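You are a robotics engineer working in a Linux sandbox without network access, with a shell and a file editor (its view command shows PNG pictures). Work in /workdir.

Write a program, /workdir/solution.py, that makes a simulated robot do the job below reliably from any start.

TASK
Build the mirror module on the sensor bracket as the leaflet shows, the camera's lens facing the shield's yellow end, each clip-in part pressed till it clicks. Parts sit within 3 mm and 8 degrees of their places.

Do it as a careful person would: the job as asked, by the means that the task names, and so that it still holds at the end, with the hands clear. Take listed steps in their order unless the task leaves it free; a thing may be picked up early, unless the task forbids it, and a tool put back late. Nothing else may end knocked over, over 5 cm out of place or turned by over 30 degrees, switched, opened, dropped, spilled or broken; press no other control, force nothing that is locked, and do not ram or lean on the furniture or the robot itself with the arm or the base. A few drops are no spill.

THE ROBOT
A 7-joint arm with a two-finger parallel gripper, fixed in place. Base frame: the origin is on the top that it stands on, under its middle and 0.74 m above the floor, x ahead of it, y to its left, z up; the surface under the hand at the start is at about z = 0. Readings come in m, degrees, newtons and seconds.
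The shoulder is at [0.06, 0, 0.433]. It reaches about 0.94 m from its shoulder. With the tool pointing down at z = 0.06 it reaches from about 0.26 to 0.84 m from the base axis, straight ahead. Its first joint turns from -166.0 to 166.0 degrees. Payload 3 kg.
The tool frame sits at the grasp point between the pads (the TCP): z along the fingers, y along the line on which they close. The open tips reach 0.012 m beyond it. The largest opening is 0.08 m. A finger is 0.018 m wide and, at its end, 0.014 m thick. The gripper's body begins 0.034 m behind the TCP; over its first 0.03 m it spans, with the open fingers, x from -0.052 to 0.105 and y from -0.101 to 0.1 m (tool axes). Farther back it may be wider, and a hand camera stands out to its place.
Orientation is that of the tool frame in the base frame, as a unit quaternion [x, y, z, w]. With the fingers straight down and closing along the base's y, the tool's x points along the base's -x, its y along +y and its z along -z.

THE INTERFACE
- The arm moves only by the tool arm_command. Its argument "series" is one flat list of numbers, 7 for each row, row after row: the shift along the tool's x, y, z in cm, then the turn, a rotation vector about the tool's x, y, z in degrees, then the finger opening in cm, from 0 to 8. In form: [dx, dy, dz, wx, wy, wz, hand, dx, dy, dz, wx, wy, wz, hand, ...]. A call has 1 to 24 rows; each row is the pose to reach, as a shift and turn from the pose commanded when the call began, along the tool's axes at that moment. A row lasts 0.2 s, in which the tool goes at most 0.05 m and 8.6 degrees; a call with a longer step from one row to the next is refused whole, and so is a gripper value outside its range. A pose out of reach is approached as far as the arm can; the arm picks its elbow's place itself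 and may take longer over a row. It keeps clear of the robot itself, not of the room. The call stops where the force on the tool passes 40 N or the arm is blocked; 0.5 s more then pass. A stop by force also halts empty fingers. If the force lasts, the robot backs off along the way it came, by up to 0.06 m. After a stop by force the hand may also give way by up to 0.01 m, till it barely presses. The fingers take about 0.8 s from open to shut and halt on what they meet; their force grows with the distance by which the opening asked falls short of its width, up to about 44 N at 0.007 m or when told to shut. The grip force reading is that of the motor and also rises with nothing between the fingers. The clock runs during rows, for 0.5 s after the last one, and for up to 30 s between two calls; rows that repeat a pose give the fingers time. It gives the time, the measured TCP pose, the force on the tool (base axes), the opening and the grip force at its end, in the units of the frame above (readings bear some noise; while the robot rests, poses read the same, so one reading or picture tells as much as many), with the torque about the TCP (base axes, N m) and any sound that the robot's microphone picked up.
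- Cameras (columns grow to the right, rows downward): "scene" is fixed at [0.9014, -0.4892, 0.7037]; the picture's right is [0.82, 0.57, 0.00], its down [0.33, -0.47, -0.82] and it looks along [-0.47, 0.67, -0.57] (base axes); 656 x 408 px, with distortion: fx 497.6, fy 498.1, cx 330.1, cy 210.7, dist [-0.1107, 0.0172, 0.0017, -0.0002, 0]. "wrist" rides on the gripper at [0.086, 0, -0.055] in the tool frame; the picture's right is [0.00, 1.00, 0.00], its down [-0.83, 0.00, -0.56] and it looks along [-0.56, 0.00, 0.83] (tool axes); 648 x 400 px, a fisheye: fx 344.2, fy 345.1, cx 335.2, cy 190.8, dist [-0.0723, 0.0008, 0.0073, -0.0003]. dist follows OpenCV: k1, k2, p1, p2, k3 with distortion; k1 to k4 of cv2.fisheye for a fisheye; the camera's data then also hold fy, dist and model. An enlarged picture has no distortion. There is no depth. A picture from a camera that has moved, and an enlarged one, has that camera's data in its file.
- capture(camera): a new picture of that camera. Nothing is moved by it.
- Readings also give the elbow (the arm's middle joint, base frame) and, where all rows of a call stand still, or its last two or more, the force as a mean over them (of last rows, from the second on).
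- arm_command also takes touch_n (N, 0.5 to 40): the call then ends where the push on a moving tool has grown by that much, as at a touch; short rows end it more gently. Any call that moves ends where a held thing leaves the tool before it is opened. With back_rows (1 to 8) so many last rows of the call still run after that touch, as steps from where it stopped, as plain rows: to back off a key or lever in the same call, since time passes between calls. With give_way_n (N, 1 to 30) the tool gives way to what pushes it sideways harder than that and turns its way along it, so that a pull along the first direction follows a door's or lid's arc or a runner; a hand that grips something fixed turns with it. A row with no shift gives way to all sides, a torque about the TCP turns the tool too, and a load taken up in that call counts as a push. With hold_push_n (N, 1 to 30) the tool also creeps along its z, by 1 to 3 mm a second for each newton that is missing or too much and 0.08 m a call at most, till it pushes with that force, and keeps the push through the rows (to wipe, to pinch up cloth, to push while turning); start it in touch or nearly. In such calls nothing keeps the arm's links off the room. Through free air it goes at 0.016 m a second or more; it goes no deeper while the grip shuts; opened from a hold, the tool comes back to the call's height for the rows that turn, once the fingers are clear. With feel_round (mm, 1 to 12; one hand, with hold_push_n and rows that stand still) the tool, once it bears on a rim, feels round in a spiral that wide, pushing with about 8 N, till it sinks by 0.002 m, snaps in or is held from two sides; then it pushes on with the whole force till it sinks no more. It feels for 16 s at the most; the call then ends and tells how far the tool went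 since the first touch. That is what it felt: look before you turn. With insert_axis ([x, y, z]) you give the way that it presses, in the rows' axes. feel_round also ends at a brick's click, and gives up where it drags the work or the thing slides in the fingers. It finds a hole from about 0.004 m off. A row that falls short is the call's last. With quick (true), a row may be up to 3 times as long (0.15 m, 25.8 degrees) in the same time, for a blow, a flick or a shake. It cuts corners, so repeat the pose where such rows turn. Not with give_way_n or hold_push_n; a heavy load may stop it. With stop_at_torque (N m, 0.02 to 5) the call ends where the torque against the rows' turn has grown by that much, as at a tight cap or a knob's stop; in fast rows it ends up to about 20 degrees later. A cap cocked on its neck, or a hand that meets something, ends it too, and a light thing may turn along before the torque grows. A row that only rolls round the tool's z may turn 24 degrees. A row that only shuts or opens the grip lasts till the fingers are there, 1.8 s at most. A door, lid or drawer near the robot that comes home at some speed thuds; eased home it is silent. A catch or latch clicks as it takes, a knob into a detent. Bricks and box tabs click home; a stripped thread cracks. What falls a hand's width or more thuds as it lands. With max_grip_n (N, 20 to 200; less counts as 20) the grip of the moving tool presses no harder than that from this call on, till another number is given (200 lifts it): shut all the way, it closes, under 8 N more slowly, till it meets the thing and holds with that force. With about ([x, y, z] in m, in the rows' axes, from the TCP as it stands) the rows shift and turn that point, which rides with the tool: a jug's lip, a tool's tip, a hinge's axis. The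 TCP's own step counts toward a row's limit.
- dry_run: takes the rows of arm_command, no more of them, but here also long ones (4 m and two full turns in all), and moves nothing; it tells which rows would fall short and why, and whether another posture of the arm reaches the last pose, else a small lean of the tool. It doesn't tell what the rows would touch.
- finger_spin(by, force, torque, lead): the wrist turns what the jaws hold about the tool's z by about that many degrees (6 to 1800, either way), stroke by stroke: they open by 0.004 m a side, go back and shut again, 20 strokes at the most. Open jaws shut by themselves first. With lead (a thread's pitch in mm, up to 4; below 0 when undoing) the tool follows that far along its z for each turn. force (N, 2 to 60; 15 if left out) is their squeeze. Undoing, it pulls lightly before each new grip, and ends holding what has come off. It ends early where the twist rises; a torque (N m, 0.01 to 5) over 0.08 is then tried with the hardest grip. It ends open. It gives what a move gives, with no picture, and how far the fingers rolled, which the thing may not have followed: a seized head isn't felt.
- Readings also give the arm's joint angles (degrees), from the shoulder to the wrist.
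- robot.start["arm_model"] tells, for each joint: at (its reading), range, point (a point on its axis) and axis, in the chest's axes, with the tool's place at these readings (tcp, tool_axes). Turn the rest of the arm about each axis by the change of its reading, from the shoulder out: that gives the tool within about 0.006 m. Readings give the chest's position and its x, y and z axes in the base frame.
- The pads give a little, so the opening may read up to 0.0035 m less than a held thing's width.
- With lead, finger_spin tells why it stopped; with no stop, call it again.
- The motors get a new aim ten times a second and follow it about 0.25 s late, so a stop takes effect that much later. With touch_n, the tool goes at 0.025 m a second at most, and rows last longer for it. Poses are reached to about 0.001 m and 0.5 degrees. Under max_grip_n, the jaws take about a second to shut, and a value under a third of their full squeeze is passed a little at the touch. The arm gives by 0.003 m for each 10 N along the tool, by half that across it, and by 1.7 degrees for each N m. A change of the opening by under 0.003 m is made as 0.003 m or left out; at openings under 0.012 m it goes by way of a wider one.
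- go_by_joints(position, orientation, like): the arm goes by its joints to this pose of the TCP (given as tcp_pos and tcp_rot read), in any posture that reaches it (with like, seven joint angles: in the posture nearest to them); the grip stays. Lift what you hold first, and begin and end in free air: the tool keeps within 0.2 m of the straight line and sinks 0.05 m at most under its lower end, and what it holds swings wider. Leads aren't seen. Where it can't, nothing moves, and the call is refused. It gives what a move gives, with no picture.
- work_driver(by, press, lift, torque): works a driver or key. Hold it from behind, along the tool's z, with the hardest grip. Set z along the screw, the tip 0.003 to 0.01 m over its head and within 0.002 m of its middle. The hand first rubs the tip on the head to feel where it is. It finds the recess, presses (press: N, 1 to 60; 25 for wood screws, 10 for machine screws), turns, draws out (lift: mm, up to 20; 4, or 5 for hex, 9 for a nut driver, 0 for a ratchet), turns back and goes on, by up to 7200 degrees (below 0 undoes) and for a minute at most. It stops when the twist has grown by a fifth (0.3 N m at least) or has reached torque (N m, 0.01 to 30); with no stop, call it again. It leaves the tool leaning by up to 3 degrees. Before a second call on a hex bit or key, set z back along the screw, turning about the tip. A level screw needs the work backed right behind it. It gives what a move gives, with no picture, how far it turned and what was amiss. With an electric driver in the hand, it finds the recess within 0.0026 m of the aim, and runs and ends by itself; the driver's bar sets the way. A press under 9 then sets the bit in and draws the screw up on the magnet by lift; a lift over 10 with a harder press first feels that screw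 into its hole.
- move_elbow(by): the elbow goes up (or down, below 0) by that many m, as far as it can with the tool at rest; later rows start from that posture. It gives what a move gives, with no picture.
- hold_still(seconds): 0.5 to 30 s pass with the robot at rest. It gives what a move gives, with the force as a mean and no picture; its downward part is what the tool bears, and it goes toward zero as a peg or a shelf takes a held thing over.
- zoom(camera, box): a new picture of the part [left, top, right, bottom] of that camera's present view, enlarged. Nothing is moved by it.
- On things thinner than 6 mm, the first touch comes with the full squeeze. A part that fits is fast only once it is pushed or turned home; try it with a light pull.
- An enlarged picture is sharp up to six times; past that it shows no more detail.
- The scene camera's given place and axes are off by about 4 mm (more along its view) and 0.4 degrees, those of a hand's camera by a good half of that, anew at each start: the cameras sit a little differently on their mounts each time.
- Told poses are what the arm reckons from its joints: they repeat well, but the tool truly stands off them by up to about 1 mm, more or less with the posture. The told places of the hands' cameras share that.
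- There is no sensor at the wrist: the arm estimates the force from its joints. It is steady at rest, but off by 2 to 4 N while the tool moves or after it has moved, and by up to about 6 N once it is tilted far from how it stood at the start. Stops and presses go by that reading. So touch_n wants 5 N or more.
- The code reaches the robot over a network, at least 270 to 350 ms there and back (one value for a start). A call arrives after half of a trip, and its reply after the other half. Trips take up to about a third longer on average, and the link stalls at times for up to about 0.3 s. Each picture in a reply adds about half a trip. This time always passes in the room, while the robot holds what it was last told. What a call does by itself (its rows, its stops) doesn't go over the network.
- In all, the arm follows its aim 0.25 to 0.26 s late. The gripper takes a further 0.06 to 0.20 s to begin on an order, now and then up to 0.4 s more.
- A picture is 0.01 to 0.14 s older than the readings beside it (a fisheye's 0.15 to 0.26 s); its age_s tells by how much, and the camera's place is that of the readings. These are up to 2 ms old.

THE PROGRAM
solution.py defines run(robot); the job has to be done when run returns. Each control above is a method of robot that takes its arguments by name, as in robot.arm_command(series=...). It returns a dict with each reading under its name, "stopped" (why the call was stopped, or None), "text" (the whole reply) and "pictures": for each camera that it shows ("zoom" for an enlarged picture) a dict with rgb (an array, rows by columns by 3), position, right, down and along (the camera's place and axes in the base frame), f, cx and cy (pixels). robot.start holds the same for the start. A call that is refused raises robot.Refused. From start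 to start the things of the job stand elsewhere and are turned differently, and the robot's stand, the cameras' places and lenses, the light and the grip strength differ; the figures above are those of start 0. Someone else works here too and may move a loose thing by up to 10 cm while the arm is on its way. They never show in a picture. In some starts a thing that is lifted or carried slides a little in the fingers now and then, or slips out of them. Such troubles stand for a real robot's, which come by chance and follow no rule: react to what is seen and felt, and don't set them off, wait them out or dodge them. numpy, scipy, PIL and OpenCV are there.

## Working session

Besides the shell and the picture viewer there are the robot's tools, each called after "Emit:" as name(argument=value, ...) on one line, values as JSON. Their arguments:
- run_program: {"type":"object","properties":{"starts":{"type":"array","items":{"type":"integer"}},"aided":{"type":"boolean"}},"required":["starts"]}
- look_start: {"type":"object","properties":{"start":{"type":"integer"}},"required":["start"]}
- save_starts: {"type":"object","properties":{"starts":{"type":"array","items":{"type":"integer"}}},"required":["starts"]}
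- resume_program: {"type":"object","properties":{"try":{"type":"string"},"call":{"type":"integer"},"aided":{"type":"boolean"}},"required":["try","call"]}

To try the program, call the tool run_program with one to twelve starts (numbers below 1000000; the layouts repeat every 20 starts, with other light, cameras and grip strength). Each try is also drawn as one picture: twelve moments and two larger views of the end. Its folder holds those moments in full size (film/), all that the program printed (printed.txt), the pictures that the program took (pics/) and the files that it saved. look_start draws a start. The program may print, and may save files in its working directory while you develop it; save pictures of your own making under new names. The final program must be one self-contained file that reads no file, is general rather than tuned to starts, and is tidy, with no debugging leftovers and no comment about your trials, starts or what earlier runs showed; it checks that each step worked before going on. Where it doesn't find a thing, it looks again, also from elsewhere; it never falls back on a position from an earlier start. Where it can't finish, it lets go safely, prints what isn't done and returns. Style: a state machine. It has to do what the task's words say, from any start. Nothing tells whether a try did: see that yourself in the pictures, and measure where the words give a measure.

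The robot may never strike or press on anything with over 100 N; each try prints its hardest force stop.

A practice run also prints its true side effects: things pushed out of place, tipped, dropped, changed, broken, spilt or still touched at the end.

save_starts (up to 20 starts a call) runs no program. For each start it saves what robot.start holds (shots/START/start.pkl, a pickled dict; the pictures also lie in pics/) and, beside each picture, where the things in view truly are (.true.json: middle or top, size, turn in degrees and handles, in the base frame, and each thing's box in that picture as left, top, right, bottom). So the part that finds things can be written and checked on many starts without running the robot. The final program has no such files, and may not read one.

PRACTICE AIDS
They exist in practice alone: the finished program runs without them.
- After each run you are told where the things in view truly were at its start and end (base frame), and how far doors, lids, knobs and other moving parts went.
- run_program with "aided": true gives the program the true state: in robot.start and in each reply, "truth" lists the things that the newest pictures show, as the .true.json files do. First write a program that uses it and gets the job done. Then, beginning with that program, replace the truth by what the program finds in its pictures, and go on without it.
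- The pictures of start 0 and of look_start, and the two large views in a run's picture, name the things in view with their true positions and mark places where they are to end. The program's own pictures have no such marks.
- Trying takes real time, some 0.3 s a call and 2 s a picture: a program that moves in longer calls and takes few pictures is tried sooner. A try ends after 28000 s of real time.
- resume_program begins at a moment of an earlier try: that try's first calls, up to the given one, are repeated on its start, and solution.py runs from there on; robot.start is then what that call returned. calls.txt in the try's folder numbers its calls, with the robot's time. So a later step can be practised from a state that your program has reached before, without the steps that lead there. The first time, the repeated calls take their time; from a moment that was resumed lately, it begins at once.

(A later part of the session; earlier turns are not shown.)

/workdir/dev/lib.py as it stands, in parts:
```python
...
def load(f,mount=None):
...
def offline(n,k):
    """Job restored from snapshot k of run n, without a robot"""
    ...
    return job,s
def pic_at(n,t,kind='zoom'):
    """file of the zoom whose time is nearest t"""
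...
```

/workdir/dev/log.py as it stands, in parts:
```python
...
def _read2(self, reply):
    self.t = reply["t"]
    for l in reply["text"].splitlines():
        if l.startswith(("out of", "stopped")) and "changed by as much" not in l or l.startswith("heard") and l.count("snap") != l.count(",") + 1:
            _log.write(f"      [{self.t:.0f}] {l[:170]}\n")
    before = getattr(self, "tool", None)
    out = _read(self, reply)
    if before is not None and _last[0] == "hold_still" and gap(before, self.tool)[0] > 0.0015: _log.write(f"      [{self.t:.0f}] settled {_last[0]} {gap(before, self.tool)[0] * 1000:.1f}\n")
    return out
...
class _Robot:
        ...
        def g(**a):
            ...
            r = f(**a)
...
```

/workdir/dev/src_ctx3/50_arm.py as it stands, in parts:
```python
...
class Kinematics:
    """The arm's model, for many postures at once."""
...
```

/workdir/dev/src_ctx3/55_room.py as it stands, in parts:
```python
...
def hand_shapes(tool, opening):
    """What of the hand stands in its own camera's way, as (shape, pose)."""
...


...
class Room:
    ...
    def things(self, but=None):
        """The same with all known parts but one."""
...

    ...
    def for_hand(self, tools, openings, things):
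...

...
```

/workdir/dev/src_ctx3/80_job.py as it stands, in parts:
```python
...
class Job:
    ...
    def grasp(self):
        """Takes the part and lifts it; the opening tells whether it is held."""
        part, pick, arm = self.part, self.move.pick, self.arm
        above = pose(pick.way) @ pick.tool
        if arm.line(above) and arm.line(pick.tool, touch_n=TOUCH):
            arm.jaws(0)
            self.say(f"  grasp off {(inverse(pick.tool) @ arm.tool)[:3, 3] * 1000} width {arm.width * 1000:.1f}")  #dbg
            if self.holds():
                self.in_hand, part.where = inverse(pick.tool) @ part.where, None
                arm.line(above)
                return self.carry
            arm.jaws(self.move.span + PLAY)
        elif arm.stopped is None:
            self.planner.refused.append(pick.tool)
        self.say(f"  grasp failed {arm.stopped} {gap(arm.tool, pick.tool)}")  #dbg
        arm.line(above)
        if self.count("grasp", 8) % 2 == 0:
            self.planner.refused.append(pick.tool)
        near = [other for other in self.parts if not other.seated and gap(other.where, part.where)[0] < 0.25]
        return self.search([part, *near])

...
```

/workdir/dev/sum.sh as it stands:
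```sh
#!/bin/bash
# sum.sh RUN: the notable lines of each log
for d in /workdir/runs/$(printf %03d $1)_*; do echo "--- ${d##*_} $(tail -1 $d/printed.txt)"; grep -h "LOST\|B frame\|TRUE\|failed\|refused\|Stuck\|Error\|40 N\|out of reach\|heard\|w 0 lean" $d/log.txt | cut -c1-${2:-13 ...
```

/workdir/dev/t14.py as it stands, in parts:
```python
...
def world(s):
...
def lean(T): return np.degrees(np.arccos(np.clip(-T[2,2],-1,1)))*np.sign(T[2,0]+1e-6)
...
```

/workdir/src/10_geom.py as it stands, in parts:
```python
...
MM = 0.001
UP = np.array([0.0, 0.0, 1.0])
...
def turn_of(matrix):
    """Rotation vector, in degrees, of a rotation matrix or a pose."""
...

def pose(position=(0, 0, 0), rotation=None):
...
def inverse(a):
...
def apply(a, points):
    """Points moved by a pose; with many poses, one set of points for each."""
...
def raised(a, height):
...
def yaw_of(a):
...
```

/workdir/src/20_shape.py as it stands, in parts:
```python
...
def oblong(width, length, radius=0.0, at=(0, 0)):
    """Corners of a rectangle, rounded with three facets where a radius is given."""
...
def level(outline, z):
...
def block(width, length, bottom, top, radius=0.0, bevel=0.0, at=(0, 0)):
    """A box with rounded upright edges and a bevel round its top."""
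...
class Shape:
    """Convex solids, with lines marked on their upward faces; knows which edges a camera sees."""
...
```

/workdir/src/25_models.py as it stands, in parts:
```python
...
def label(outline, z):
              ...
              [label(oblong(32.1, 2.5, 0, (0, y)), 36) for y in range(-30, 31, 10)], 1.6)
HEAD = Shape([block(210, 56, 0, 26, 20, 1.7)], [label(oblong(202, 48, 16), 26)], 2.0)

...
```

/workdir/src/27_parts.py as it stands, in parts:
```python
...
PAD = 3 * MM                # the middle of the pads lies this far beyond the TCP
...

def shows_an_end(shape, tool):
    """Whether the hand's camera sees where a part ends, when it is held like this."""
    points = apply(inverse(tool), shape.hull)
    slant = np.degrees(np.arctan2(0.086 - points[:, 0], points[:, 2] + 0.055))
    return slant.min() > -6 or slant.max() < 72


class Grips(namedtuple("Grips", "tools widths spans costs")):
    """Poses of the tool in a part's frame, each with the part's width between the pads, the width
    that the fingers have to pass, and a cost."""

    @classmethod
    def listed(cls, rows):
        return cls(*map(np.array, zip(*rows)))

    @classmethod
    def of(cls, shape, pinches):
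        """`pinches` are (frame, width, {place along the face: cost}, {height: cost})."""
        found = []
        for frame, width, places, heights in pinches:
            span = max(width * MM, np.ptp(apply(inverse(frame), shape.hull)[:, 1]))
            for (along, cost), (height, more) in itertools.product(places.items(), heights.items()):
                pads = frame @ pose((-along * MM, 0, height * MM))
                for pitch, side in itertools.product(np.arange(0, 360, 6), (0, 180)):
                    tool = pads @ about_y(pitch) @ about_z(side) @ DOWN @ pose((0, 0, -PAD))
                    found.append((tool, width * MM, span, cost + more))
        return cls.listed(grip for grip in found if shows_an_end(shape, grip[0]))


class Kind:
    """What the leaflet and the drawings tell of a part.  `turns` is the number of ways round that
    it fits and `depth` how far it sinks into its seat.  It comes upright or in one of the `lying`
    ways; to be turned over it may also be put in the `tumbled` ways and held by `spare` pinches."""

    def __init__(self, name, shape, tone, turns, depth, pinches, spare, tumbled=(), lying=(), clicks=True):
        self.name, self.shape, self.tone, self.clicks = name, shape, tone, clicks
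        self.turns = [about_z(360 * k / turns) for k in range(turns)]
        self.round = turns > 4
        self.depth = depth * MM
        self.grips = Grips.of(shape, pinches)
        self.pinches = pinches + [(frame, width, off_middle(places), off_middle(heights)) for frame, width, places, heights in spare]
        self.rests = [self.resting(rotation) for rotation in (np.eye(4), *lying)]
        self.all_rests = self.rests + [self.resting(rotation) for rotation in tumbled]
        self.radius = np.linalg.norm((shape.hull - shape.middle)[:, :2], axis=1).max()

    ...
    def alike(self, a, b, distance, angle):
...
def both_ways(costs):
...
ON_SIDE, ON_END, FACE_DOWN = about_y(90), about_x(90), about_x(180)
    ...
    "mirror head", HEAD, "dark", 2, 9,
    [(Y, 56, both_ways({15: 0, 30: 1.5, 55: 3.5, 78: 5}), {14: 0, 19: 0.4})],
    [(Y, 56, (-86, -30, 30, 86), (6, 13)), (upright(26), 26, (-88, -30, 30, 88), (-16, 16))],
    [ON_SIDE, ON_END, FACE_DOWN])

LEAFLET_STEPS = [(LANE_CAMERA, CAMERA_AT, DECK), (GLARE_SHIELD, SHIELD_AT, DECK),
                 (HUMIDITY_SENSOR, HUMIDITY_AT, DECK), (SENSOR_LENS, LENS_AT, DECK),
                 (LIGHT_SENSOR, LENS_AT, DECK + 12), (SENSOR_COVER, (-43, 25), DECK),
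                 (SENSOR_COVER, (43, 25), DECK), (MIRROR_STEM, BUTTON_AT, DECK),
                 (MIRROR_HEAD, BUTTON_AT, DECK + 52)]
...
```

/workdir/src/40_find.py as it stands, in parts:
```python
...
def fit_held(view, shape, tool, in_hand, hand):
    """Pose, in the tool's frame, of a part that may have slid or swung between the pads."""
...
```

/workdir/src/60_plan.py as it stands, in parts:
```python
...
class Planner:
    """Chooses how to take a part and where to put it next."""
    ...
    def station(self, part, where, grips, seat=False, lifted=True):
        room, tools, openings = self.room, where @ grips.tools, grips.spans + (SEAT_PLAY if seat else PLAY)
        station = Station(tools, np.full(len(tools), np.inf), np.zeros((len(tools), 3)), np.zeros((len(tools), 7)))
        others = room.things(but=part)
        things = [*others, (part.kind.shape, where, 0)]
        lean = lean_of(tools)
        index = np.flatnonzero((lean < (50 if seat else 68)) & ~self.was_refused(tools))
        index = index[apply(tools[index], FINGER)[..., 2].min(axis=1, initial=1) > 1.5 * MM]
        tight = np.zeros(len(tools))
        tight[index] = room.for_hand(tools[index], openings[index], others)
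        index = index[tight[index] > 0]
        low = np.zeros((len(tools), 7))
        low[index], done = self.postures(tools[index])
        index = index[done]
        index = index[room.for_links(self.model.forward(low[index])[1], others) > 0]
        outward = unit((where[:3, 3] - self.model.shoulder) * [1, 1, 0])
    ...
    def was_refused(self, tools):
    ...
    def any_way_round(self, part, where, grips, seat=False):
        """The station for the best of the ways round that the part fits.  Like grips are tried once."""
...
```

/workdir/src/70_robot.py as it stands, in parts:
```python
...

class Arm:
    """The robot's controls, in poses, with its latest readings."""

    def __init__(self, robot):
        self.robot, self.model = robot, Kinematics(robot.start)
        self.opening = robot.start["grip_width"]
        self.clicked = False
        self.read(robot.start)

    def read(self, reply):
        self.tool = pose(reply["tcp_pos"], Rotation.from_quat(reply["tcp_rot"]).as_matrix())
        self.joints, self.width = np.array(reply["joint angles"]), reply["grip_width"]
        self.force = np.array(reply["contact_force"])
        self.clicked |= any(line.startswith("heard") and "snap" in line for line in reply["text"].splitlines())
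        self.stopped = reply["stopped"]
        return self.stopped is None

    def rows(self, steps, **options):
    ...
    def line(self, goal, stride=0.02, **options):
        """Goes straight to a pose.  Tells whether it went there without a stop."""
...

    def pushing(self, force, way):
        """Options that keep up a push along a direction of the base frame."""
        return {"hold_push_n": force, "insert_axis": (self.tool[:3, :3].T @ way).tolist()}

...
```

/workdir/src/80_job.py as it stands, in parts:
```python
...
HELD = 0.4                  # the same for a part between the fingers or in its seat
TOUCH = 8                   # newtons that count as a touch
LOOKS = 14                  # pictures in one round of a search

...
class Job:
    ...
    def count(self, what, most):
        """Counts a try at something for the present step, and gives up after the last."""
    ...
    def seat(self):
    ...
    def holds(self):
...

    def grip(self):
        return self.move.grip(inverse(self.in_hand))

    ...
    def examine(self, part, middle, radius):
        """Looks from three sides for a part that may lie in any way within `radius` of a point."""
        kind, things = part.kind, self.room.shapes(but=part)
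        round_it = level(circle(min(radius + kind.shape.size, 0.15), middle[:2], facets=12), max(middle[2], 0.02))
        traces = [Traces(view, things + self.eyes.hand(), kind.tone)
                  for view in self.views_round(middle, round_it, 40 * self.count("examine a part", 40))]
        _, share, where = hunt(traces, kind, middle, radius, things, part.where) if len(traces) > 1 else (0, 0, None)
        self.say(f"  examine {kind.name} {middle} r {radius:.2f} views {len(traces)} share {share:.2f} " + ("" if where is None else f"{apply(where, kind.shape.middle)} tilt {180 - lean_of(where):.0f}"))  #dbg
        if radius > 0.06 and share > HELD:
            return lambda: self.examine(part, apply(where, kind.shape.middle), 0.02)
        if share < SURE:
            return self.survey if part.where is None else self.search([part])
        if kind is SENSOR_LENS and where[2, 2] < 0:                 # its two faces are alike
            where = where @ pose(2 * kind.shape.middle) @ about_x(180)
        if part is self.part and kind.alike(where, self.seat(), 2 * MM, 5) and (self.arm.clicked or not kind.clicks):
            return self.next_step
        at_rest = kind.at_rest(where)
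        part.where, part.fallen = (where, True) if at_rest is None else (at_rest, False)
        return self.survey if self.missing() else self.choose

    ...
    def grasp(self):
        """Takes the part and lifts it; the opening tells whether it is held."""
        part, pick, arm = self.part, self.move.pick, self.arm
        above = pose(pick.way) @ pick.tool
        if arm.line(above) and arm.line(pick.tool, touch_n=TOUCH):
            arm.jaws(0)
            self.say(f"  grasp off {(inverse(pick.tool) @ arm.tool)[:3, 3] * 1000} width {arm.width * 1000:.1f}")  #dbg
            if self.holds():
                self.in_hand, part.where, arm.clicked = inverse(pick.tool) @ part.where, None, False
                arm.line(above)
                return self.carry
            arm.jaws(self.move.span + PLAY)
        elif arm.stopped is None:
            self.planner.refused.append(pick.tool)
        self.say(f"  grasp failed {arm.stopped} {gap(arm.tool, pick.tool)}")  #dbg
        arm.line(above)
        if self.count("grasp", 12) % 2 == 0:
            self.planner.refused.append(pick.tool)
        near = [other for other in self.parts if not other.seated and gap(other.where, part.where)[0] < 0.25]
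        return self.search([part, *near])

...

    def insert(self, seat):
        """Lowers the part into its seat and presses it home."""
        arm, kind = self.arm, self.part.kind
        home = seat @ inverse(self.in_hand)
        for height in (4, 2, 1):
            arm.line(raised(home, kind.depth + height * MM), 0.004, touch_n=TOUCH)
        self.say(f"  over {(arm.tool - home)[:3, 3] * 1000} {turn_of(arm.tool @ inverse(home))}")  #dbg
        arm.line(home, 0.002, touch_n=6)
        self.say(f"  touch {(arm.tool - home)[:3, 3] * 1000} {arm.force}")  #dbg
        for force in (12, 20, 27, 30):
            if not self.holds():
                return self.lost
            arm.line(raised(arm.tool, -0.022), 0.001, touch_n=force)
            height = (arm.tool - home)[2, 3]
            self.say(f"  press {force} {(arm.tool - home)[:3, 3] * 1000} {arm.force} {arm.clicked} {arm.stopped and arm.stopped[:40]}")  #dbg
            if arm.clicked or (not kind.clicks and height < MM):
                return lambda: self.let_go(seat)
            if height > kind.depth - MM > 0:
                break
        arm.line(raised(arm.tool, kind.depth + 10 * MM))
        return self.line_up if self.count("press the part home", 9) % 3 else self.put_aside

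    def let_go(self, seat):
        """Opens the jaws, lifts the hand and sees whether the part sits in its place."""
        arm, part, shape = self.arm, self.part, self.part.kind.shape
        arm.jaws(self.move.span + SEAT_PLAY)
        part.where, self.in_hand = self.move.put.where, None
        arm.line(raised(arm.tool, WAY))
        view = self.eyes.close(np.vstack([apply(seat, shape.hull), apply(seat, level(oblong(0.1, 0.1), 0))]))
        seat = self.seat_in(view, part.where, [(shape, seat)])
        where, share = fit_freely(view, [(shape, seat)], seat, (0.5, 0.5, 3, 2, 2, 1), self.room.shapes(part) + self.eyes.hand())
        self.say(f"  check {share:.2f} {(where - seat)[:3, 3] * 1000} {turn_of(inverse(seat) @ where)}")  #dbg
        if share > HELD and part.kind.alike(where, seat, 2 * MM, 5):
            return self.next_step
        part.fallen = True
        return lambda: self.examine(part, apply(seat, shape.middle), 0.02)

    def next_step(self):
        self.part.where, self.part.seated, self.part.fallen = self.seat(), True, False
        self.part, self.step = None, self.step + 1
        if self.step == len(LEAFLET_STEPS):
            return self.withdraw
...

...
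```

View /workdir/pics/u1.png

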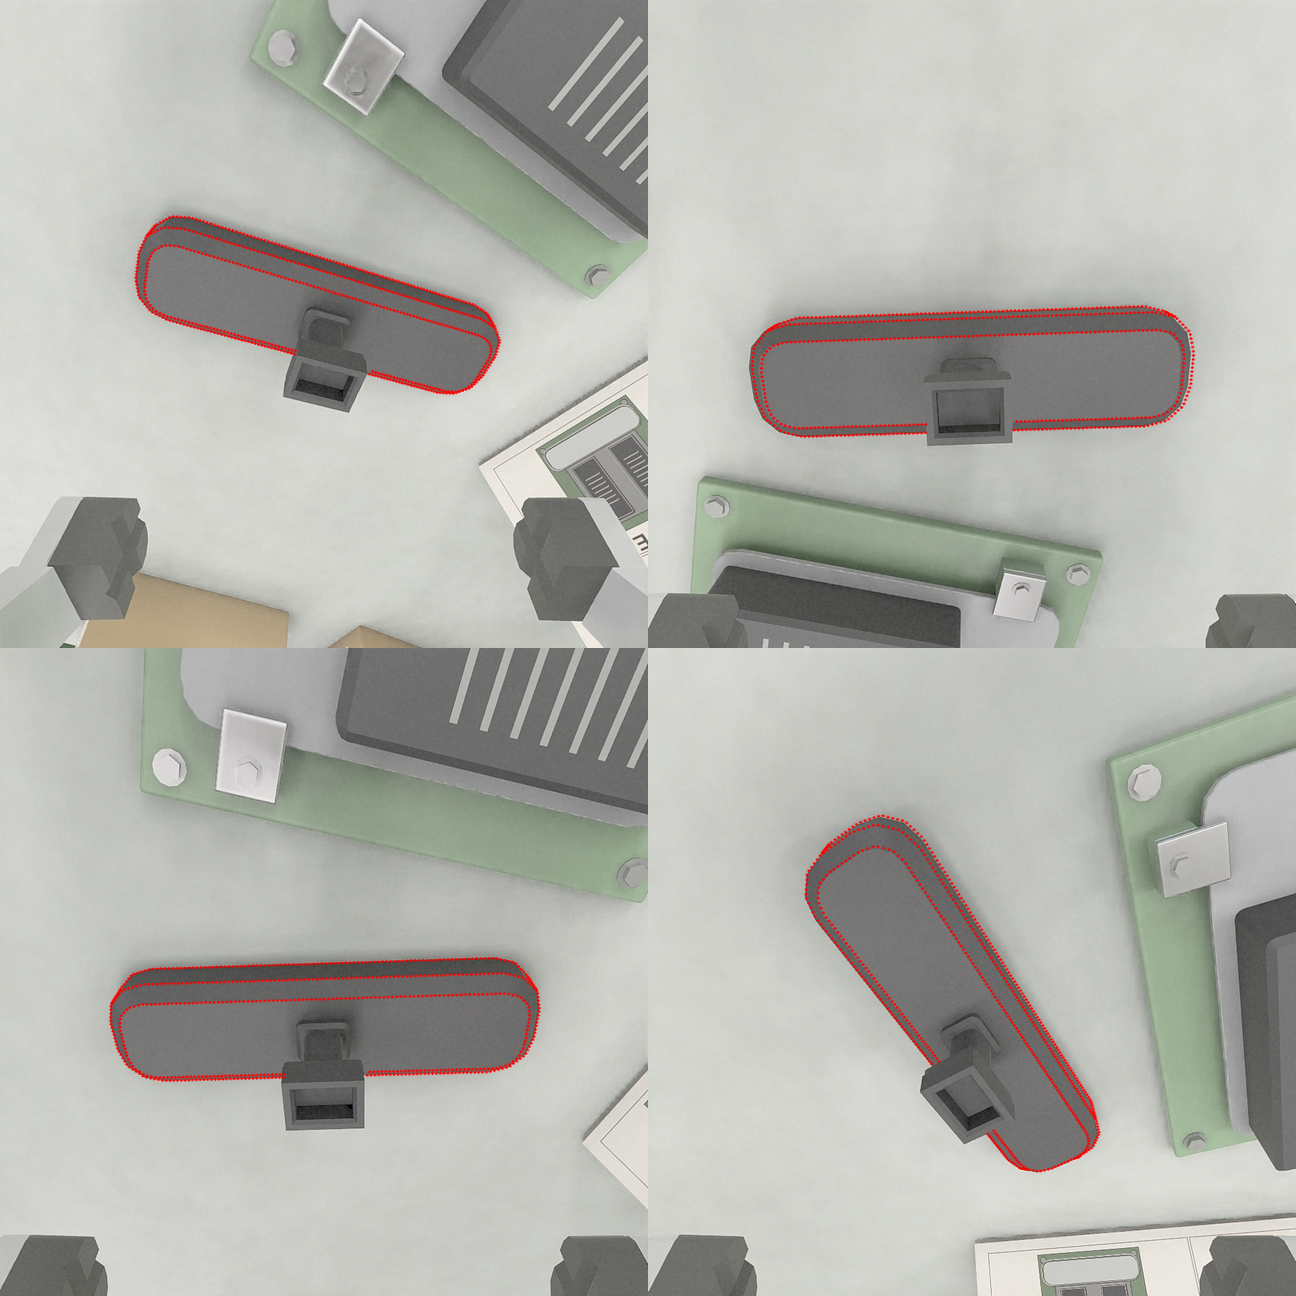

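```bash
cd /workdir; python3 - <<'P'
def sub(p, pairs):
    s=open(p).read()
    for a,b in pairs:
        assert s.count(a)==1,(p,a,s.count(a)); s=s.replace(a,b)
    open(p,'w').write(s)
sub('src/25_models.py',[('HEAD = Shape([block(210, 56, 0, 26, 20, 1.7)], [label(oblong(202, 48, 16), 26)], 2.0)',
 'HEAD = Shape([np.vstack([block(210, 56, 7, 26, 20, 1.7), level(oblong(196, 42, 13), 0)])],\n             [label(oblong(202, 48, 16), 26)], 2.0)')])
s=open('src/27_parts.py').read()
a=s.index('def shows_an_end'); b=s.index('class Grips')
open('src/27_parts.py','w').write(s[:a]+s[b:])
sub('src/27_parts.py',[('return cls.listed(grip for grip in found if shows_an_end(shape, grip[0]))','return cls.listed(found)'),
('''    it fits and `depth` how far it sinks into its seat.  It comes upright or in one of the `lying`
    ways; to be turned over it may also be put in the `tumbled` ways and held by `spare` pinches."""
''','''    it fits, `depth` how far it sinks into its seat and `lever` how far off its middle it may be
    pressed.  It comes upright or in one of the `lying` ways; to be turned over it may also be put
    in the `tumbled` ways and held by `spare` pinches."""
'''),
('lying=(), clicks=True):','lying=(), clicks=True, lever=40):'),
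('self.depth = depth * MM','self.depth, self.lever = depth * MM, lever * MM'),
('both_ways({15: 0, 30: 1.5, 55: 3.5, 78: 5}), {14: 0, 19: 0.4})],\n    [(Y, 56, (-86, -30, 30, 86), (6, 13))','both_ways({0: 0, 25: 1, 55: 3, 78: 5}), {16: 0, 20: 0.4})],\n    [(Y, 56, (-86, -30, 30, 86), (10, 16))'),
('    [ON_SIDE, ON_END, FACE_DOWN])','    [ON_SIDE, ON_END, FACE_DOWN], lever=6)'),
])
sub('src/60_plan.py',[('''        index = np.flatnonzero((lean < (50 if seat else 68)) & ~self.was_refused(tools))
''','''        lever = np.linalg.norm(apply(grips.tools, [[0, 0, PAD]])[:, 0, :2], axis=1)
        index = np.flatnonzero(((lean < 50) & (lever < part.kind.lever) if seat else lean < 68) & ~self.was_refused(tools))
''')])
sub('src/70_robot.py',[('''class Arm:
''','''GIVE = np.array([0.1, 0.1, 0.3]) * MM           # how far the arm yields to a newton, in the base's axes


class Arm:
'''),
('        self.clicked = False\n','        self.clicks = 0             # clips heard to snap shut, less those heard to pop open\n'),
('''        self.clicked |= any(line.startswith("heard") and "snap" in line for line in reply["text"].splitlines())
''','''        heard = "".join(line for line in reply["text"].splitlines() if line.startswith("heard"))
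        self.clicks += heard.count("snap") - heard.count("pop")
'''),
('''    def pushing(self''','''    def bear(self, force):
        """Shifts the aim so that the tool, which is in touch with something, bears about this force."""
        shift = self.tool[:3, :3].T @ ((self.force - force) * GIVE)
        self.rows(np.minimum(np.arange(1, 7) / 3, 1)[:, None] * np.r_[shift * 100, 0, 0, 0])

    def pushing(self''')])
s=open('src/80_job.py').read()
a=s.index('    def insert(self'); b=s.index('    def let_go(self')
s=s[:a]+'''    def insert(self, seat):
        """Lowers the part into its seat and presses ever harder till it is home."""
        arm, kind = self.arm, self.part.kind
        home = seat @ inverse(self.in_hand)
        for height in (4, 1.5):
            arm.line(raised(home, kind.depth + height * MM), 0.004, touch_n=TOUCH)
        idle = arm.force
        self.say(f"  over {(arm.tool - home)[:3, 3] * 1000} {turn_of(arm.tool @ inverse(home))}")  #dbg
        arm.line(home, 0.002, touch_n=6)
        for _ in range(14):
            push, height = (arm.force - idle)[2], (arm.tool - home)[2, 3]
            self.say(f"  press {(arm.tool - home)[:3, 3] * 1000} {arm.force - idle} {arm.clicks}")  #dbg
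            if not self.holds():
                return self.lost
            if (arm.clicks > 0) if kind.clicks else (height < MM):
                arm.bear(idle + 2 * UP)
                return lambda: self.let_go(seat)
            if push > (10 if height > kind.depth - MM else PRESS - 2):
                break
            arm.bear(idle + np.clip(push + 7, 13, PRESS) * UP)
        arm.bear(idle)
        arm.line(raised(home, kind.depth + 10 * MM))
        return self.line_up if self.count("press the part home", 9) % 3 else self.put_aside

'''+s[b:]
open('src/80_job.py','w').write(s)
sub('src/80_job.py',[('TOUCH = 8                   # newtons that count as a touch\n','TOUCH, PRESS = 8, 33        # newtons that count as a touch, and those of the hardest press\n'),
('self.in_hand, part.where, arm.clicked = inverse(pick.tool) @ part.where, None, False','self.in_hand, part.where = inverse(pick.tool) @ part.where, None'),
('''        if part is self.part and kind.alike(where, self.seat(), 2 * MM, 5) and (self.arm.clicked or not kind.clicks):
''','''        if part is self.part and self.is_home(where):
'''),
('''    def grip(self):
''','''    def is_home(self, where):
        """Whether the present part, seen in this pose, is fitted."""
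        kind = self.part.kind
        if kind.clicks:
            return self.arm.clicks > 0 and kind.alike(where, self.seat(), 4 * MM, 8)
        return kind.alike(where, self.seat(), 2.5 * MM, 6)

    def grip(self):
'''),
('if share > HELD and part.kind.alike(where, seat, 2 * MM, 5):','if share > HELD and self.is_home(where):'),
('self.part, self.step = None, self.step + 1','self.part, self.step, self.arm.clicks = None, self.step + 1, 0'),
])
P
sed -i 's/if l.startswith(("out of", "stopped"))/if l.startswith(("out of", "stopped"))/' dev/log.py; grep -h "heard" runs/0*/log.txt | sed 's/.*heard/heard/' | sort | uniq -c; dev/build.sh dev/log.py; OMP_NUM_THREADS=1 python3 dev/t14.py 6 11 18 16
```

```text
      5 heard: pop
      7 heard: snap
2319 solution.py
6: came [2.3 12>12 w36 o0 0s] | shie | sens | lens [2.2 -12>-12 w32 o0 0s] | sens | cove DRAG(1.0 lean 32 [86.603 50.   ] 1s) | cove | stem [5.9 -33>60 w18 o4 1s] | head DRAG(0.6 lean -24 [-96.593 -25.882] 1s) |  7s
11: came | shie [4.2 24>24 w36 o3 1s] | sens | lens | sens | cove | cove [6.5 -24>-24 w56 o52 2s] | stem [5.8 -33>60 w18 o4 1s] | head [5.1 -30>-30 w56 o25 1s] |  9s
18: came [2.9 18>18 w36 o0 0s] | shie [2.7 -12>-12 w36 o3 0s] | sens | lens [1.7 6>6 w32 o0 0s] | sens | cove | cove [3.5 24>24 w56 o0 3s] | stem [6.3 -27>66 w18 o4 2s] | head [6.8 -24>-24 w56 o78 2s] |  9s
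16: came [15.2 -12>-12 w50 o4 1s] [9.4 42>42 w36 o10 1s] | shie [1.6 -6>-6 w36 o3 0s] | sens [5.1 -18>-18 w28 o0 0s] | lens [2.0 0>0 w32 o0 0s] | sens [1.7 0>0 w40 o0 1s] | cove [4.2 30>30 w56 o15 2s] | cove | stem [13.5 -33>60 w18 o4 2s] [7.6 36>36 w18 o9 2s] | head DRAG(0.0 lean 0 [-20.     34.641] 3s) DRAG(0.0 lean 0 [-20.     34.641] 4s) DRAG(0.0 lean 0 [-20.     34.641] 4s) DRAG(0.0 lean 0 [-20.     34.641] 4s) DRAG(0.0 lean 0 [40.  0.] 4s) DRAG(0.0 lean 0 [40.  0.] 4s) |  31s
```

```bash
cd /workdir; cat > dev/t23.py <<'P'
exec(open('/workdir/dev/t14.py').read().split("if __name__")[0])
d,room=world(16); P=Planner(Kinematics(d),room)
print(room.bracket[:3,3],yaw_of(room.bracket))
for k,(kind,at,z) in enumerate(LEAFLET_STEPS):
    p=[p for p in room.parts if p.kind is kind and not p.seated][0]; seat=room.bracket@pose((at[0]*MM,at[1]*MM,z*MM))
    if k==8:
        kind.lever=1; g=kind.grips; st=P.any_way_round(p,seat,g,True); print(seat[:3,3])
        for i in np.argsort(st.costs)[:np.isfinite(st.costs).sum()][:40]: print(round(st.costs[i],1),round(lean(st.tools[i])),apply(g.tools[i],[0,0,PAD])*1000,st.joints[i])
    p.where=seat; p.seated=True
P
python3 dev/t23.py
```

```text
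[ 0.277 -0.038  0.   ] -89.90486622019655
[ 0.205 -0.039  0.074]
5.2 -42 [78.  0. 20.] [ -58.877    2.24     3.831  169.002   30.133   49.317 -173.246]
5.2 -42 [-78.   0.  20.] [ -58.877    2.24     3.831  169.002   30.133   49.317 -173.246]
5.2 42 [-78.   0.  20.] [-58.87    2.232   3.835 169.004  30.14   49.321   6.759]
5.2 42 [78.  0. 20.] [-58.87    2.232   3.835 169.004  30.14   49.321   6.759]
5.2 -42 [78.  0. 16.] [ -59.244    3.336    4.32   168.781   30.529   48.506 -173.695]
5.2 -42 [-78.   0.  16.] [ -59.244    3.336    4.32   168.781   30.529   48.506 -173.695]
5.2 42 [-78.   0.  16.] [-59.238   3.328   4.324 168.783  30.537  48.51    6.31 ]
5.2 42 [78.  0. 16.] [-59.238   3.328   4.324 168.783  30.537  48.51    6.31 ]
6.2 -48 [-78.   0.  20.] [ -62.085    6.352    4.375  165.405   28.466   54.882 -174.113]
6.2 -48 [78.  0. 20.] [ -62.085    6.352    4.375  165.405   28.466   54.882 -174.113]
6.2 48 [78.  0. 20.] [-62.079   6.344   4.379 165.407  28.473  54.886   5.892]
6.2 48 [-78.   0.  20.] [-62.079   6.344   4.379 165.407  28.473  54.886   5.892]
6.2 -48 [-78.   0.  16.] [ -62.346    7.367    4.71   165.19    28.701   54.124 -174.441]
6.2 -48 [78.  0. 16.] [ -62.346    7.367    4.71   165.19    28.701   54.124 -174.441]
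6.2 48 [78.  0. 16.] [-62.341   7.359   4.714 165.192  28.708  54.128   5.563]
6.2 48 [-78.   0.  16.] [-62.341   7.359   4.714 165.192  28.708  54.128   5.563]
```

View /workdir/shots/16/pics/000_scene.png

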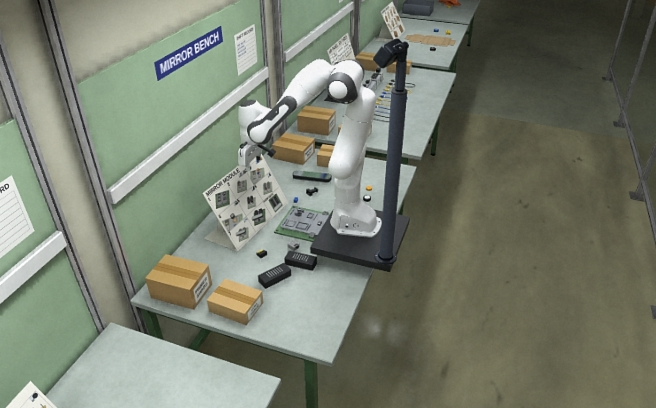

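Emit:
run_program(starts=[5,13,14,15], aided=true)

```text
start 5: the program ran to its end; ended at 689 s after 343 calls; force stops 0; side effects: none; picture: runs/023_start5/film.png
truly, at the start (base frame, m): sensor lens middle [0.789, 0.088, 0.006], turned 39.0 degrees; glare shield middle [0.302, 0.036, 0.011], turned 133.0 degrees; lane camera middle [0.39, 0.081, 0.011], turned 170.0 degrees; light sensor middle [0.707, 0.08, 0.008], turned 72.0 degrees; humidity sensor middle [0.501, 0.122, 0.009], turned 40.0 degrees; sensor cover middle [0.232, 0.221, 0.018], turned 13.0 degrees; sensor cover middle [0.053, 0.412, 0.018], turned 131.0 degrees; mirror stem middle [0.6, 0.401, 0.012], turned 59.0 degrees; mirror head middle [0.662, 0.266, 0.013], turned -178.0 degrees; leaflet middle [0.49, 0.597, 0.133], turned 3.0 degrees
truly, at the end (base frame, m): sensor cover middle [0.483, 0.3, 0.04], turned 0.0 degrees; sensor cover middle [0.397, 0.3, 0.04], turned 0.0 degrees; mirror stem middle [0.44, 0.203, 0.053], turned 0.0 degrees; mirror head middle [0.44, 0.203, 0.087], turned 180.0 degrees; leaflet middle [0.49, 0.597, 0.133], turned 3.0 degrees
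The mirror module is built.
step 9

start 13: the program ran to its end; ended at 662 s after 330 calls; force stops 0; side effects: none; picture: runs/023_start13/film.png
truly, at the start (base frame, m): sensor lens middle [0.296, -0.019, 0.006], turned 170.0 degrees; glare shield middle [0.548, 0.359, 0.011], turned -113.0 degrees; lane camera middle [0.607, 0.275, 0.011], turned 115.0 degrees; light sensor middle [0.167, 0.1, 0.008], turned -151.0 degrees; humidity sensor middle [0.42, 0.012, 0.009], turned 78.0 degrees; sensor cover middle [0.693, 0.315, 0.018], turned -140.0 degrees; sensor cover middle [0.785, 0.398, 0.018], turned -10.0 degrees; mirror stem middle [0.324, 0.076, 0.012], turned 48.0 degrees; mirror head middle [0.364, -0.159, 0.013], turned 170.0 degrees
truly, at the end (base frame, m): sensor cover middle [0.507, 0.083, 0.04], turned -135.0 degrees; sensor cover middle [0.568, 0.144, 0.04], turned 45.0 degrees; mirror stem middle [0.469, 0.182, 0.053], turned -135.0 degrees; mirror head middle [0.469, 0.182, 0.087], turned -135.0 degrees; leaflet middle [0.762, 0.007, 0.133], turned -124.0 degrees
The mirror module is built.
step 9

start 14: the program ran to its end; ended at 701 s after 335 calls; force stops 0; side effects: none; picture: runs/023_start14/film.png
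truly, at the start (base frame, m): sensor lens middle [0.146, -0.471, 0.006], turned 10.0 degrees; glare shield middle [0.336, -0.26, 0.011], turned -146.0 degrees; lane camera middle [0.045, -0.304, 0.011], turned -13.0 degrees; light sensor middle [0.081, -0.475, 0.008], turned -136.0 degrees; humidity sensor middle [0.137, -0.596, 0.009], turned -93.0 degrees; sensor cover middle [0.215, -0.235, 0.018], turned -105.0 degrees; sensor cover middle [0.385, -0.041, 0.018], turned 150.0 degrees; mirror stem middle [0.362, -0.609, 0.012], turned 178.0 degrees; mirror head middle [0.32, -0.769, 0.013], turned -99.0 degrees
truly, at the end (base frame, m): sensor cover middle [0.3, -0.397, 0.04], turned -90.0 degrees; sensor cover middle [0.3, -0.483, 0.04], turned 90.0 degrees; mirror stem middle [0.203, -0.44, 0.053], turned 90.0 degrees; mirror head middle [0.203, -0.44, 0.087], turned 90.0 degrees; leaflet middle [0.542, -0.558, 0.133], turned -84.0 degrees
The mirror module is built.
step 9

start 15: the program ran to its end; ended at 496 s after 242 calls; force stops 0; side effects: none; picture: runs/023_start15/film.png
truly, at the start (base frame, m): sensor lens middle [0.025, -0.393, 0.006], turned 136.0 degrees; glare shield middle [0.645, -0.342, 0.011], turned -11.0 degrees; lane camera middle [0.612, -0.158, 0.011], turned -166.0 degrees; light sensor middle [0.282, -0.069, 0.008], turned -87.0 degrees; humidity sensor middle [0.295, -0.009, 0.009], turned 107.0 degrees; sensor cover middle [0.699, -0.211, 0.018], turned -4.0 degrees; sensor cover middle [0.838, -0.279, 0.018], turned 170.0 degrees; mirror stem middle [-0.042, -0.168, 0.012], turned 77.0 degrees; mirror head middle [0.21, -0.295, 0.013], turned -38.0 degrees; leaflet middle [0.436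, -0.523, 0.133], turned -180.0 degrees; bracket pad carton middle [-0.12, -0.58, 0.045], turned 177.0 degrees
truly, at the end (base frame, m): sensor cover middle [0.503, -0.3, 0.04], turned 0.0 degrees; sensor cover middle [0.417, -0.3, 0.04], turned 0.0 degrees; mirror stem middle [-0.042, -0.168, 0.012], turned 77.0 degrees; mirror head middle [0.21, -0.295, 0.013], turned -38.0 degrees; leaflet middle [0.436, -0.523, 0.133], turned -180.0 degrees
Not fitted: mirror stem, mirror head (the hand can't get at the mirror stem).
step 7
```

```bash
cd /workdir; dev/sum.sh 23 170 14; grep -h "press\|==\|check\|in hand" runs/023_start5/log.txt | cut -c1-110
```

```text
--- start13 step 9
 346 == light sensor: cost 3.6 w 0 lean 56 > 56 seat False tilt 0 > 0
--- start14 step 9
--- start15 step 7
 411 == sensor cover: cost 0.6 w 0 lean 24 > 24 seat False tilt 0 > 0
 490 == mirror stem: cost 3.4 w 0 lean 48 > 48 seat False tilt 93 > 93
    raise Stuck(f"the hand can't get at the {kind.name}")
<run_path>.Stuck: the hand can't get at the mirror stem
--- start5 step 9
 111 == lane camera: cost 1.0 w 36 lean 6 > 6 seat True tilt 0 > 0
 140   in hand 0.83 [0.25 0.22 0.31] [ 0.11 -0.28  0.23] snap 1
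 147   press [ 0.35 -0.2   4.51] [ 0.7 -0.5 -1.1] 0
 149   press [ 0.05 -0.1   1.61] [0.1 0.5 3.1] 0
 151   press [0.15 0.   1.41] [-1.7 -1.9 12.5] 0
 153   press [0.25 0.   1.31] [-3.2 -2.8 18.1] 0
 155   press [ 0.25 -0.4   0.31] [-4.4 -4.1 21.5] 1
 162   check 0.81 [-0.04 -0.15  0.32] [0.07 0.08 0.02]
 162 == glare shield: cost 2.4 w 36 lean 6 > 6 seat True tilt 0 > 0
 171 == glare shield: cost 2.5 w 36 lean 12 > 12 seat True tilt 0 > 0
 195   in hand 0.80 [ 0.41  0.09 -0.58] [-0.08 -1.25 -0.03] snap 4
 203   press [0.07 0.51 2.4 ] [ 0.5 -0.6 -0.4] 0
 205   press [0.27 0.61 2.1 ] [-2.2 -2.3  9.1] 0
 207   press [0.27 0.61 1.9 ] [-2.3 -1.6 14. ] 0
 209   press [0.17 0.11 1.3 ] [-5.  -3.3 18.5] 1
 216   check 0.73 [-0.03 -0.04  1.04] [0.55 0.12 0.3 ]
 216 == humidity sensor: cost 0.9 w 18 lean 0 > 0 seat True tilt 0 > 0
 240   in hand 0.86 [-0.39  0.2  -0.66] [ 0.05 -0.33 -0.28] snap 6
 256   in hand 0.93 [-0.13  0.01  0.2 ] [ 0.03 -0.01  0.1 ] snap 7
 264 == humidity sensor: cost 0.9 w 18 lean 0 > 0 seat True tilt 0 > 0
 290   in hand 0.85 [-0.19  0.18  0.53] [-0.12  0.52  0.1 ] snap 9
 298   press [-0.01 -0.17  1.38] [-1.7 -1.   3. ] 0
 300   press [-0.01 -0.07  1.28] [-4.4 -2.3 11.1] 0
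 302   press [-0.01  0.13  1.18] [-6.1 -3.  16.3] 0
 304   press [-0.31  0.03  0.28] [-5.6 -3.6 20.4] 1
 310   check 0.90 [-0.21 -0.04  0.53] [-0.15 -0.25  0.22]
 310 == sensor lens: cost 1.0 w 32 lean 0 > 0 seat True tilt 0 > 0
 336   in hand 0.83 [0.4  0.24 0.04] [ 0.15  0.2  -0.07] snap 11
 345   press [0.36 0.14 0.45] [-0.3  0.2  0.6] 0
 351   check 0.83 [0.16 0.28 0.64] [ 0.19 -0.01  0.14]
 351 == light sensor: cost 0.6 w 40 lean 0 > 0 seat True tilt 0 > 0
 375   in hand 0.86 [-0.18  0.15  0.35] [ 0.18 -0.3   0.13] snap 13
 382   press [-0.13  0.44  3.85] [ 0.4 -2.1 -0.5] 0
 384   press [-0.13 -0.16  0.35] [-0.6 -2.4  3.6] 1
 390   check 0.86 [ 0.09 -0.01  0.52] [-0.55 -0.03 -0.34]
 390 == sensor cover: cost 0.0 w 56 lean 0 > 0 seat True tilt 0 > 0
 419   in hand 0.84 [ 0.46  0.15 -0.28] [-0.2  -0.21  0.28] snap 15
 427   press [ 0.03 -0.27  1.76] [-0.5  0.2  0.4] 0
 429   press [ 0.13 -0.07  1.56] [-1.9 -2.3  8.5] 0
 431   press [ 0.13 -0.07  1.36] [-2.  -2.  12.9] 0
 433   press [-0.17 -0.37  0.26] [-5.8 -2.8 20.2] 1
 440   check 0.84 [-0.16 -0.16  0.11] [-0.22 -0.01 -0.07]
 440 == sensor cover: cost 4.0 w 56 lean 12 > 12 seat True tilt 0 > 0
 467   in hand 0.93 [0.03 0.15 0.62] [ 0.01 -0.06  0.12] snap 17
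 475   press [0.25 0.14 1.53] [0.9 0.5 1.6] 0
 477   press [0.45 0.34 1.13] [-0.5 -0.9  8.7] 0
 479   press [0.55 0.34 0.83] [-2.2 -2.6 14.1] 0
 481   press [0.55 0.24 0.83] [-1.6 -2.6 18.2] 0
 483   press [0.55 0.24 0.73] [-3.7 -4.3 23.5] 0
 485   press [0.55 0.24 0.73] [-3.1 -4.  27.7] 0
 487   press [0.55 0.24 0.73] [-4.1 -5.3 30.3] 0
 489   press [0.55 0.24 0.63] [-2.8 -4.3 31.9] 0
 495   in hand 0.93 [-0.01  0.01 -0.1 ] [ 0.02  0.65 -0.01] snap 18
 503   press [0.12 0.17 1.45] [-0.2 -1.5  3.8] 0
 505   press [0.22 0.37 1.05] [-2.1 -3.3 10.9] 0
 507   press [0.12 0.57 0.65] [-1.7 -2.9 14.2] 0
 509   press [0.02 0.57 0.55] [-4.2 -5.4 20.6] 0
 511   press [0.02 0.57 0.55] [-3.9 -5.3 24.4] 0
 513   press [0.02 0.57 0.55] [-6.  -7.2 30.1] 0
 516   press [0.02 0.57 0.45] [-5.8 -4.5 31.5] 0
 521   in hand 0.92 [ 0.03  0.   -0.15] [-0.01  0.94  0.09] snap 19
 529   press [ 0.08 -0.13  1.27] [-1.4  0.4  2. ] 0
 531   press [0.18 0.07 0.97] [-3.8 -1.   8.4] 0
 533   press [-0.02  0.37  0.77] [-3.2 -0.5 12.3] 0
 535   press [0.08 0.57 0.57] [-4.9 -3.2 18.1] 0
 537   press [0.08 0.57 0.47] [-4.4 -3.1 22.4] 0
 539   press [0.08 0.57 0.47] [-5.7 -4.8 27.4] 0
 541   press [0.08 0.57 0.47] [-4.7 -4.  29. ] 0
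 543   press [-0.02 -0.33 -0.13] [-4.8 -5.1 32.6] 1
 550   check 0.90 [0.   0.02 0.17] [ 0.08 -0.03 -0.  ]
 550 == mirror stem: cost 5.8 w 18 lean 33 > 60 seat False tilt 93 > 0
 581   in hand 0.91 [-0.17  0.13  0.4 ] [-0.23  0.03  0.1 ] snap 21
 589 == mirror stem: cost 0.0 w 18 lean 0 > 0 seat True tilt 0 > 0
 613   in hand 0.67 [-0.12  0.21  0.25] [0.17 0.37 0.  ] snap 23
 621   press [-0.1   0.19  0.95] [-0.2 -0.7  0.2] 0
 623   press [0.2  0.39 0.65] [-2.6 -1.9 10.4] 0
 625   press [0.1  0.29 0.55] [-3.2 -1.4 15.1] 0
 628   press [-0.2   0.59 -0.15] [-3.9 -1.8 17.7] 1
 634   check 0.69 [-0.01  0.11 -0.06] [0.14 0.04 0.22]
 634 == mirror head: cost 0.2 w 56 lean 0 > 0 seat True tilt 0 > 0
 660   in hand 0.63 [0.86 0.21 0.05] [-0.02  0.09 -0.18] snap 25
 667   press [-0.12  0.11  7.96] [ 0.9 -0.3  2.1] 0
 669   press [-0.12  0.21  6.56] [-1.3 -0.8  8.3] 0
 671   press [-0.12  0.21  6.06] [-2.1 -1.5 11.4] 0
 673   press [-0.02  0.21  4.76] [-3.  -1.8 14.3] 0
 675   press [-0.02  0.11  4.26] [-3.  -0.6 17.9] 0
 677   press [-0.12  0.11  3.56] [-3.4 -1.1 21.6] 0
 679   press [-0.12  0.21  0.16] [-2.3 -1.1 19.2] 1
 685   check 0.77 [ 0.08 -0.09  0.3 ] [-0.32  0.03 -0.06]
```

```bash
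cd /workdir; sed -n '/== mirror stem/,$p' runs/023_start15/log.txt | cut -c1-150 | head -20; grep -h "replan\|NO ROUTE\|settled" runs/023_*/log.txt | cut -c1-100; cat > dev/t23.py <<'P'
exec(open('/workdir/dev/lib.py').read())
job,s=offline('23.5',6); kind=job.part.kind
v=load(pic_at('23.5',s['t']-0.2),s['mount']); hand=hand_shapes(s['tool'],s['width'])
ih,share=fit_held(v,kind.shape,s['tool'],s['in_hand'],hand)
for T in (s['in_hand'],ih):
  for w in kind.turns:
    tool=job.seat()@w@inverse(T); print(apply(inverse(T),[0,0,PAD])*1000, [ (round(job.room.for_hand(tool[None],0.024,[t])[0]*1000,2)) for t in job.room.things(job.part)][:6])
P
python3 dev/t23.py
```

```text
 490 == mirror stem: cost 3.4 w 0 lean 48 > 48 seat False tilt 93 > 93
 493    NO ROUTE snap 19
 493 -- snap 20 call 241
 493 Traceback (most recent call last):
  File "solution.py", line 1760, in run
    state = state()
  File "solution.py", line 2275, in _choose2
    return _choose(self)
  File "solution.py", line 2009, in choose
    raise Stuck(f"the hand can't get at the {kind.name}")
<run_path>.Stuck: the hand can't get at the mirror stem

 205   replan (np.float64(4.00182360140057), np.False_)
 244   replan (np.float64(4.010901662413433), np.False_)
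 170   replan (np.float64(3.837874718779614), np.False_)
 493    NO ROUTE snap 19
 243   replan (np.float64(4.007733510051169), np.False_)
[-0.   0.  16.7] [np.float64(20.0), np.float64(0.1), np.float64(20.0), np.float64(20.0), np.float64(20.0), np.float64(20.0)]
[-0.   0.  16.7] [np.float64(20.0), np.float64(0.1), np.float64(20.0), np.float64(20.0), np.float64(20.0), np.float64(20.0)]
[-0.41  -0.199 16.045] [np.float64(20.0), np.float64(-0.63), np.float64(20.0), np.float64(20.0), np.float64(20.0), np.float64(20.0)]
[-0.41  -0.199 16.045] [np.float64(20.0), np.float64(-0.35), np.float64(20.0), np.float64(20.0), np.float64(20.0), np.float64(20.0)]
```

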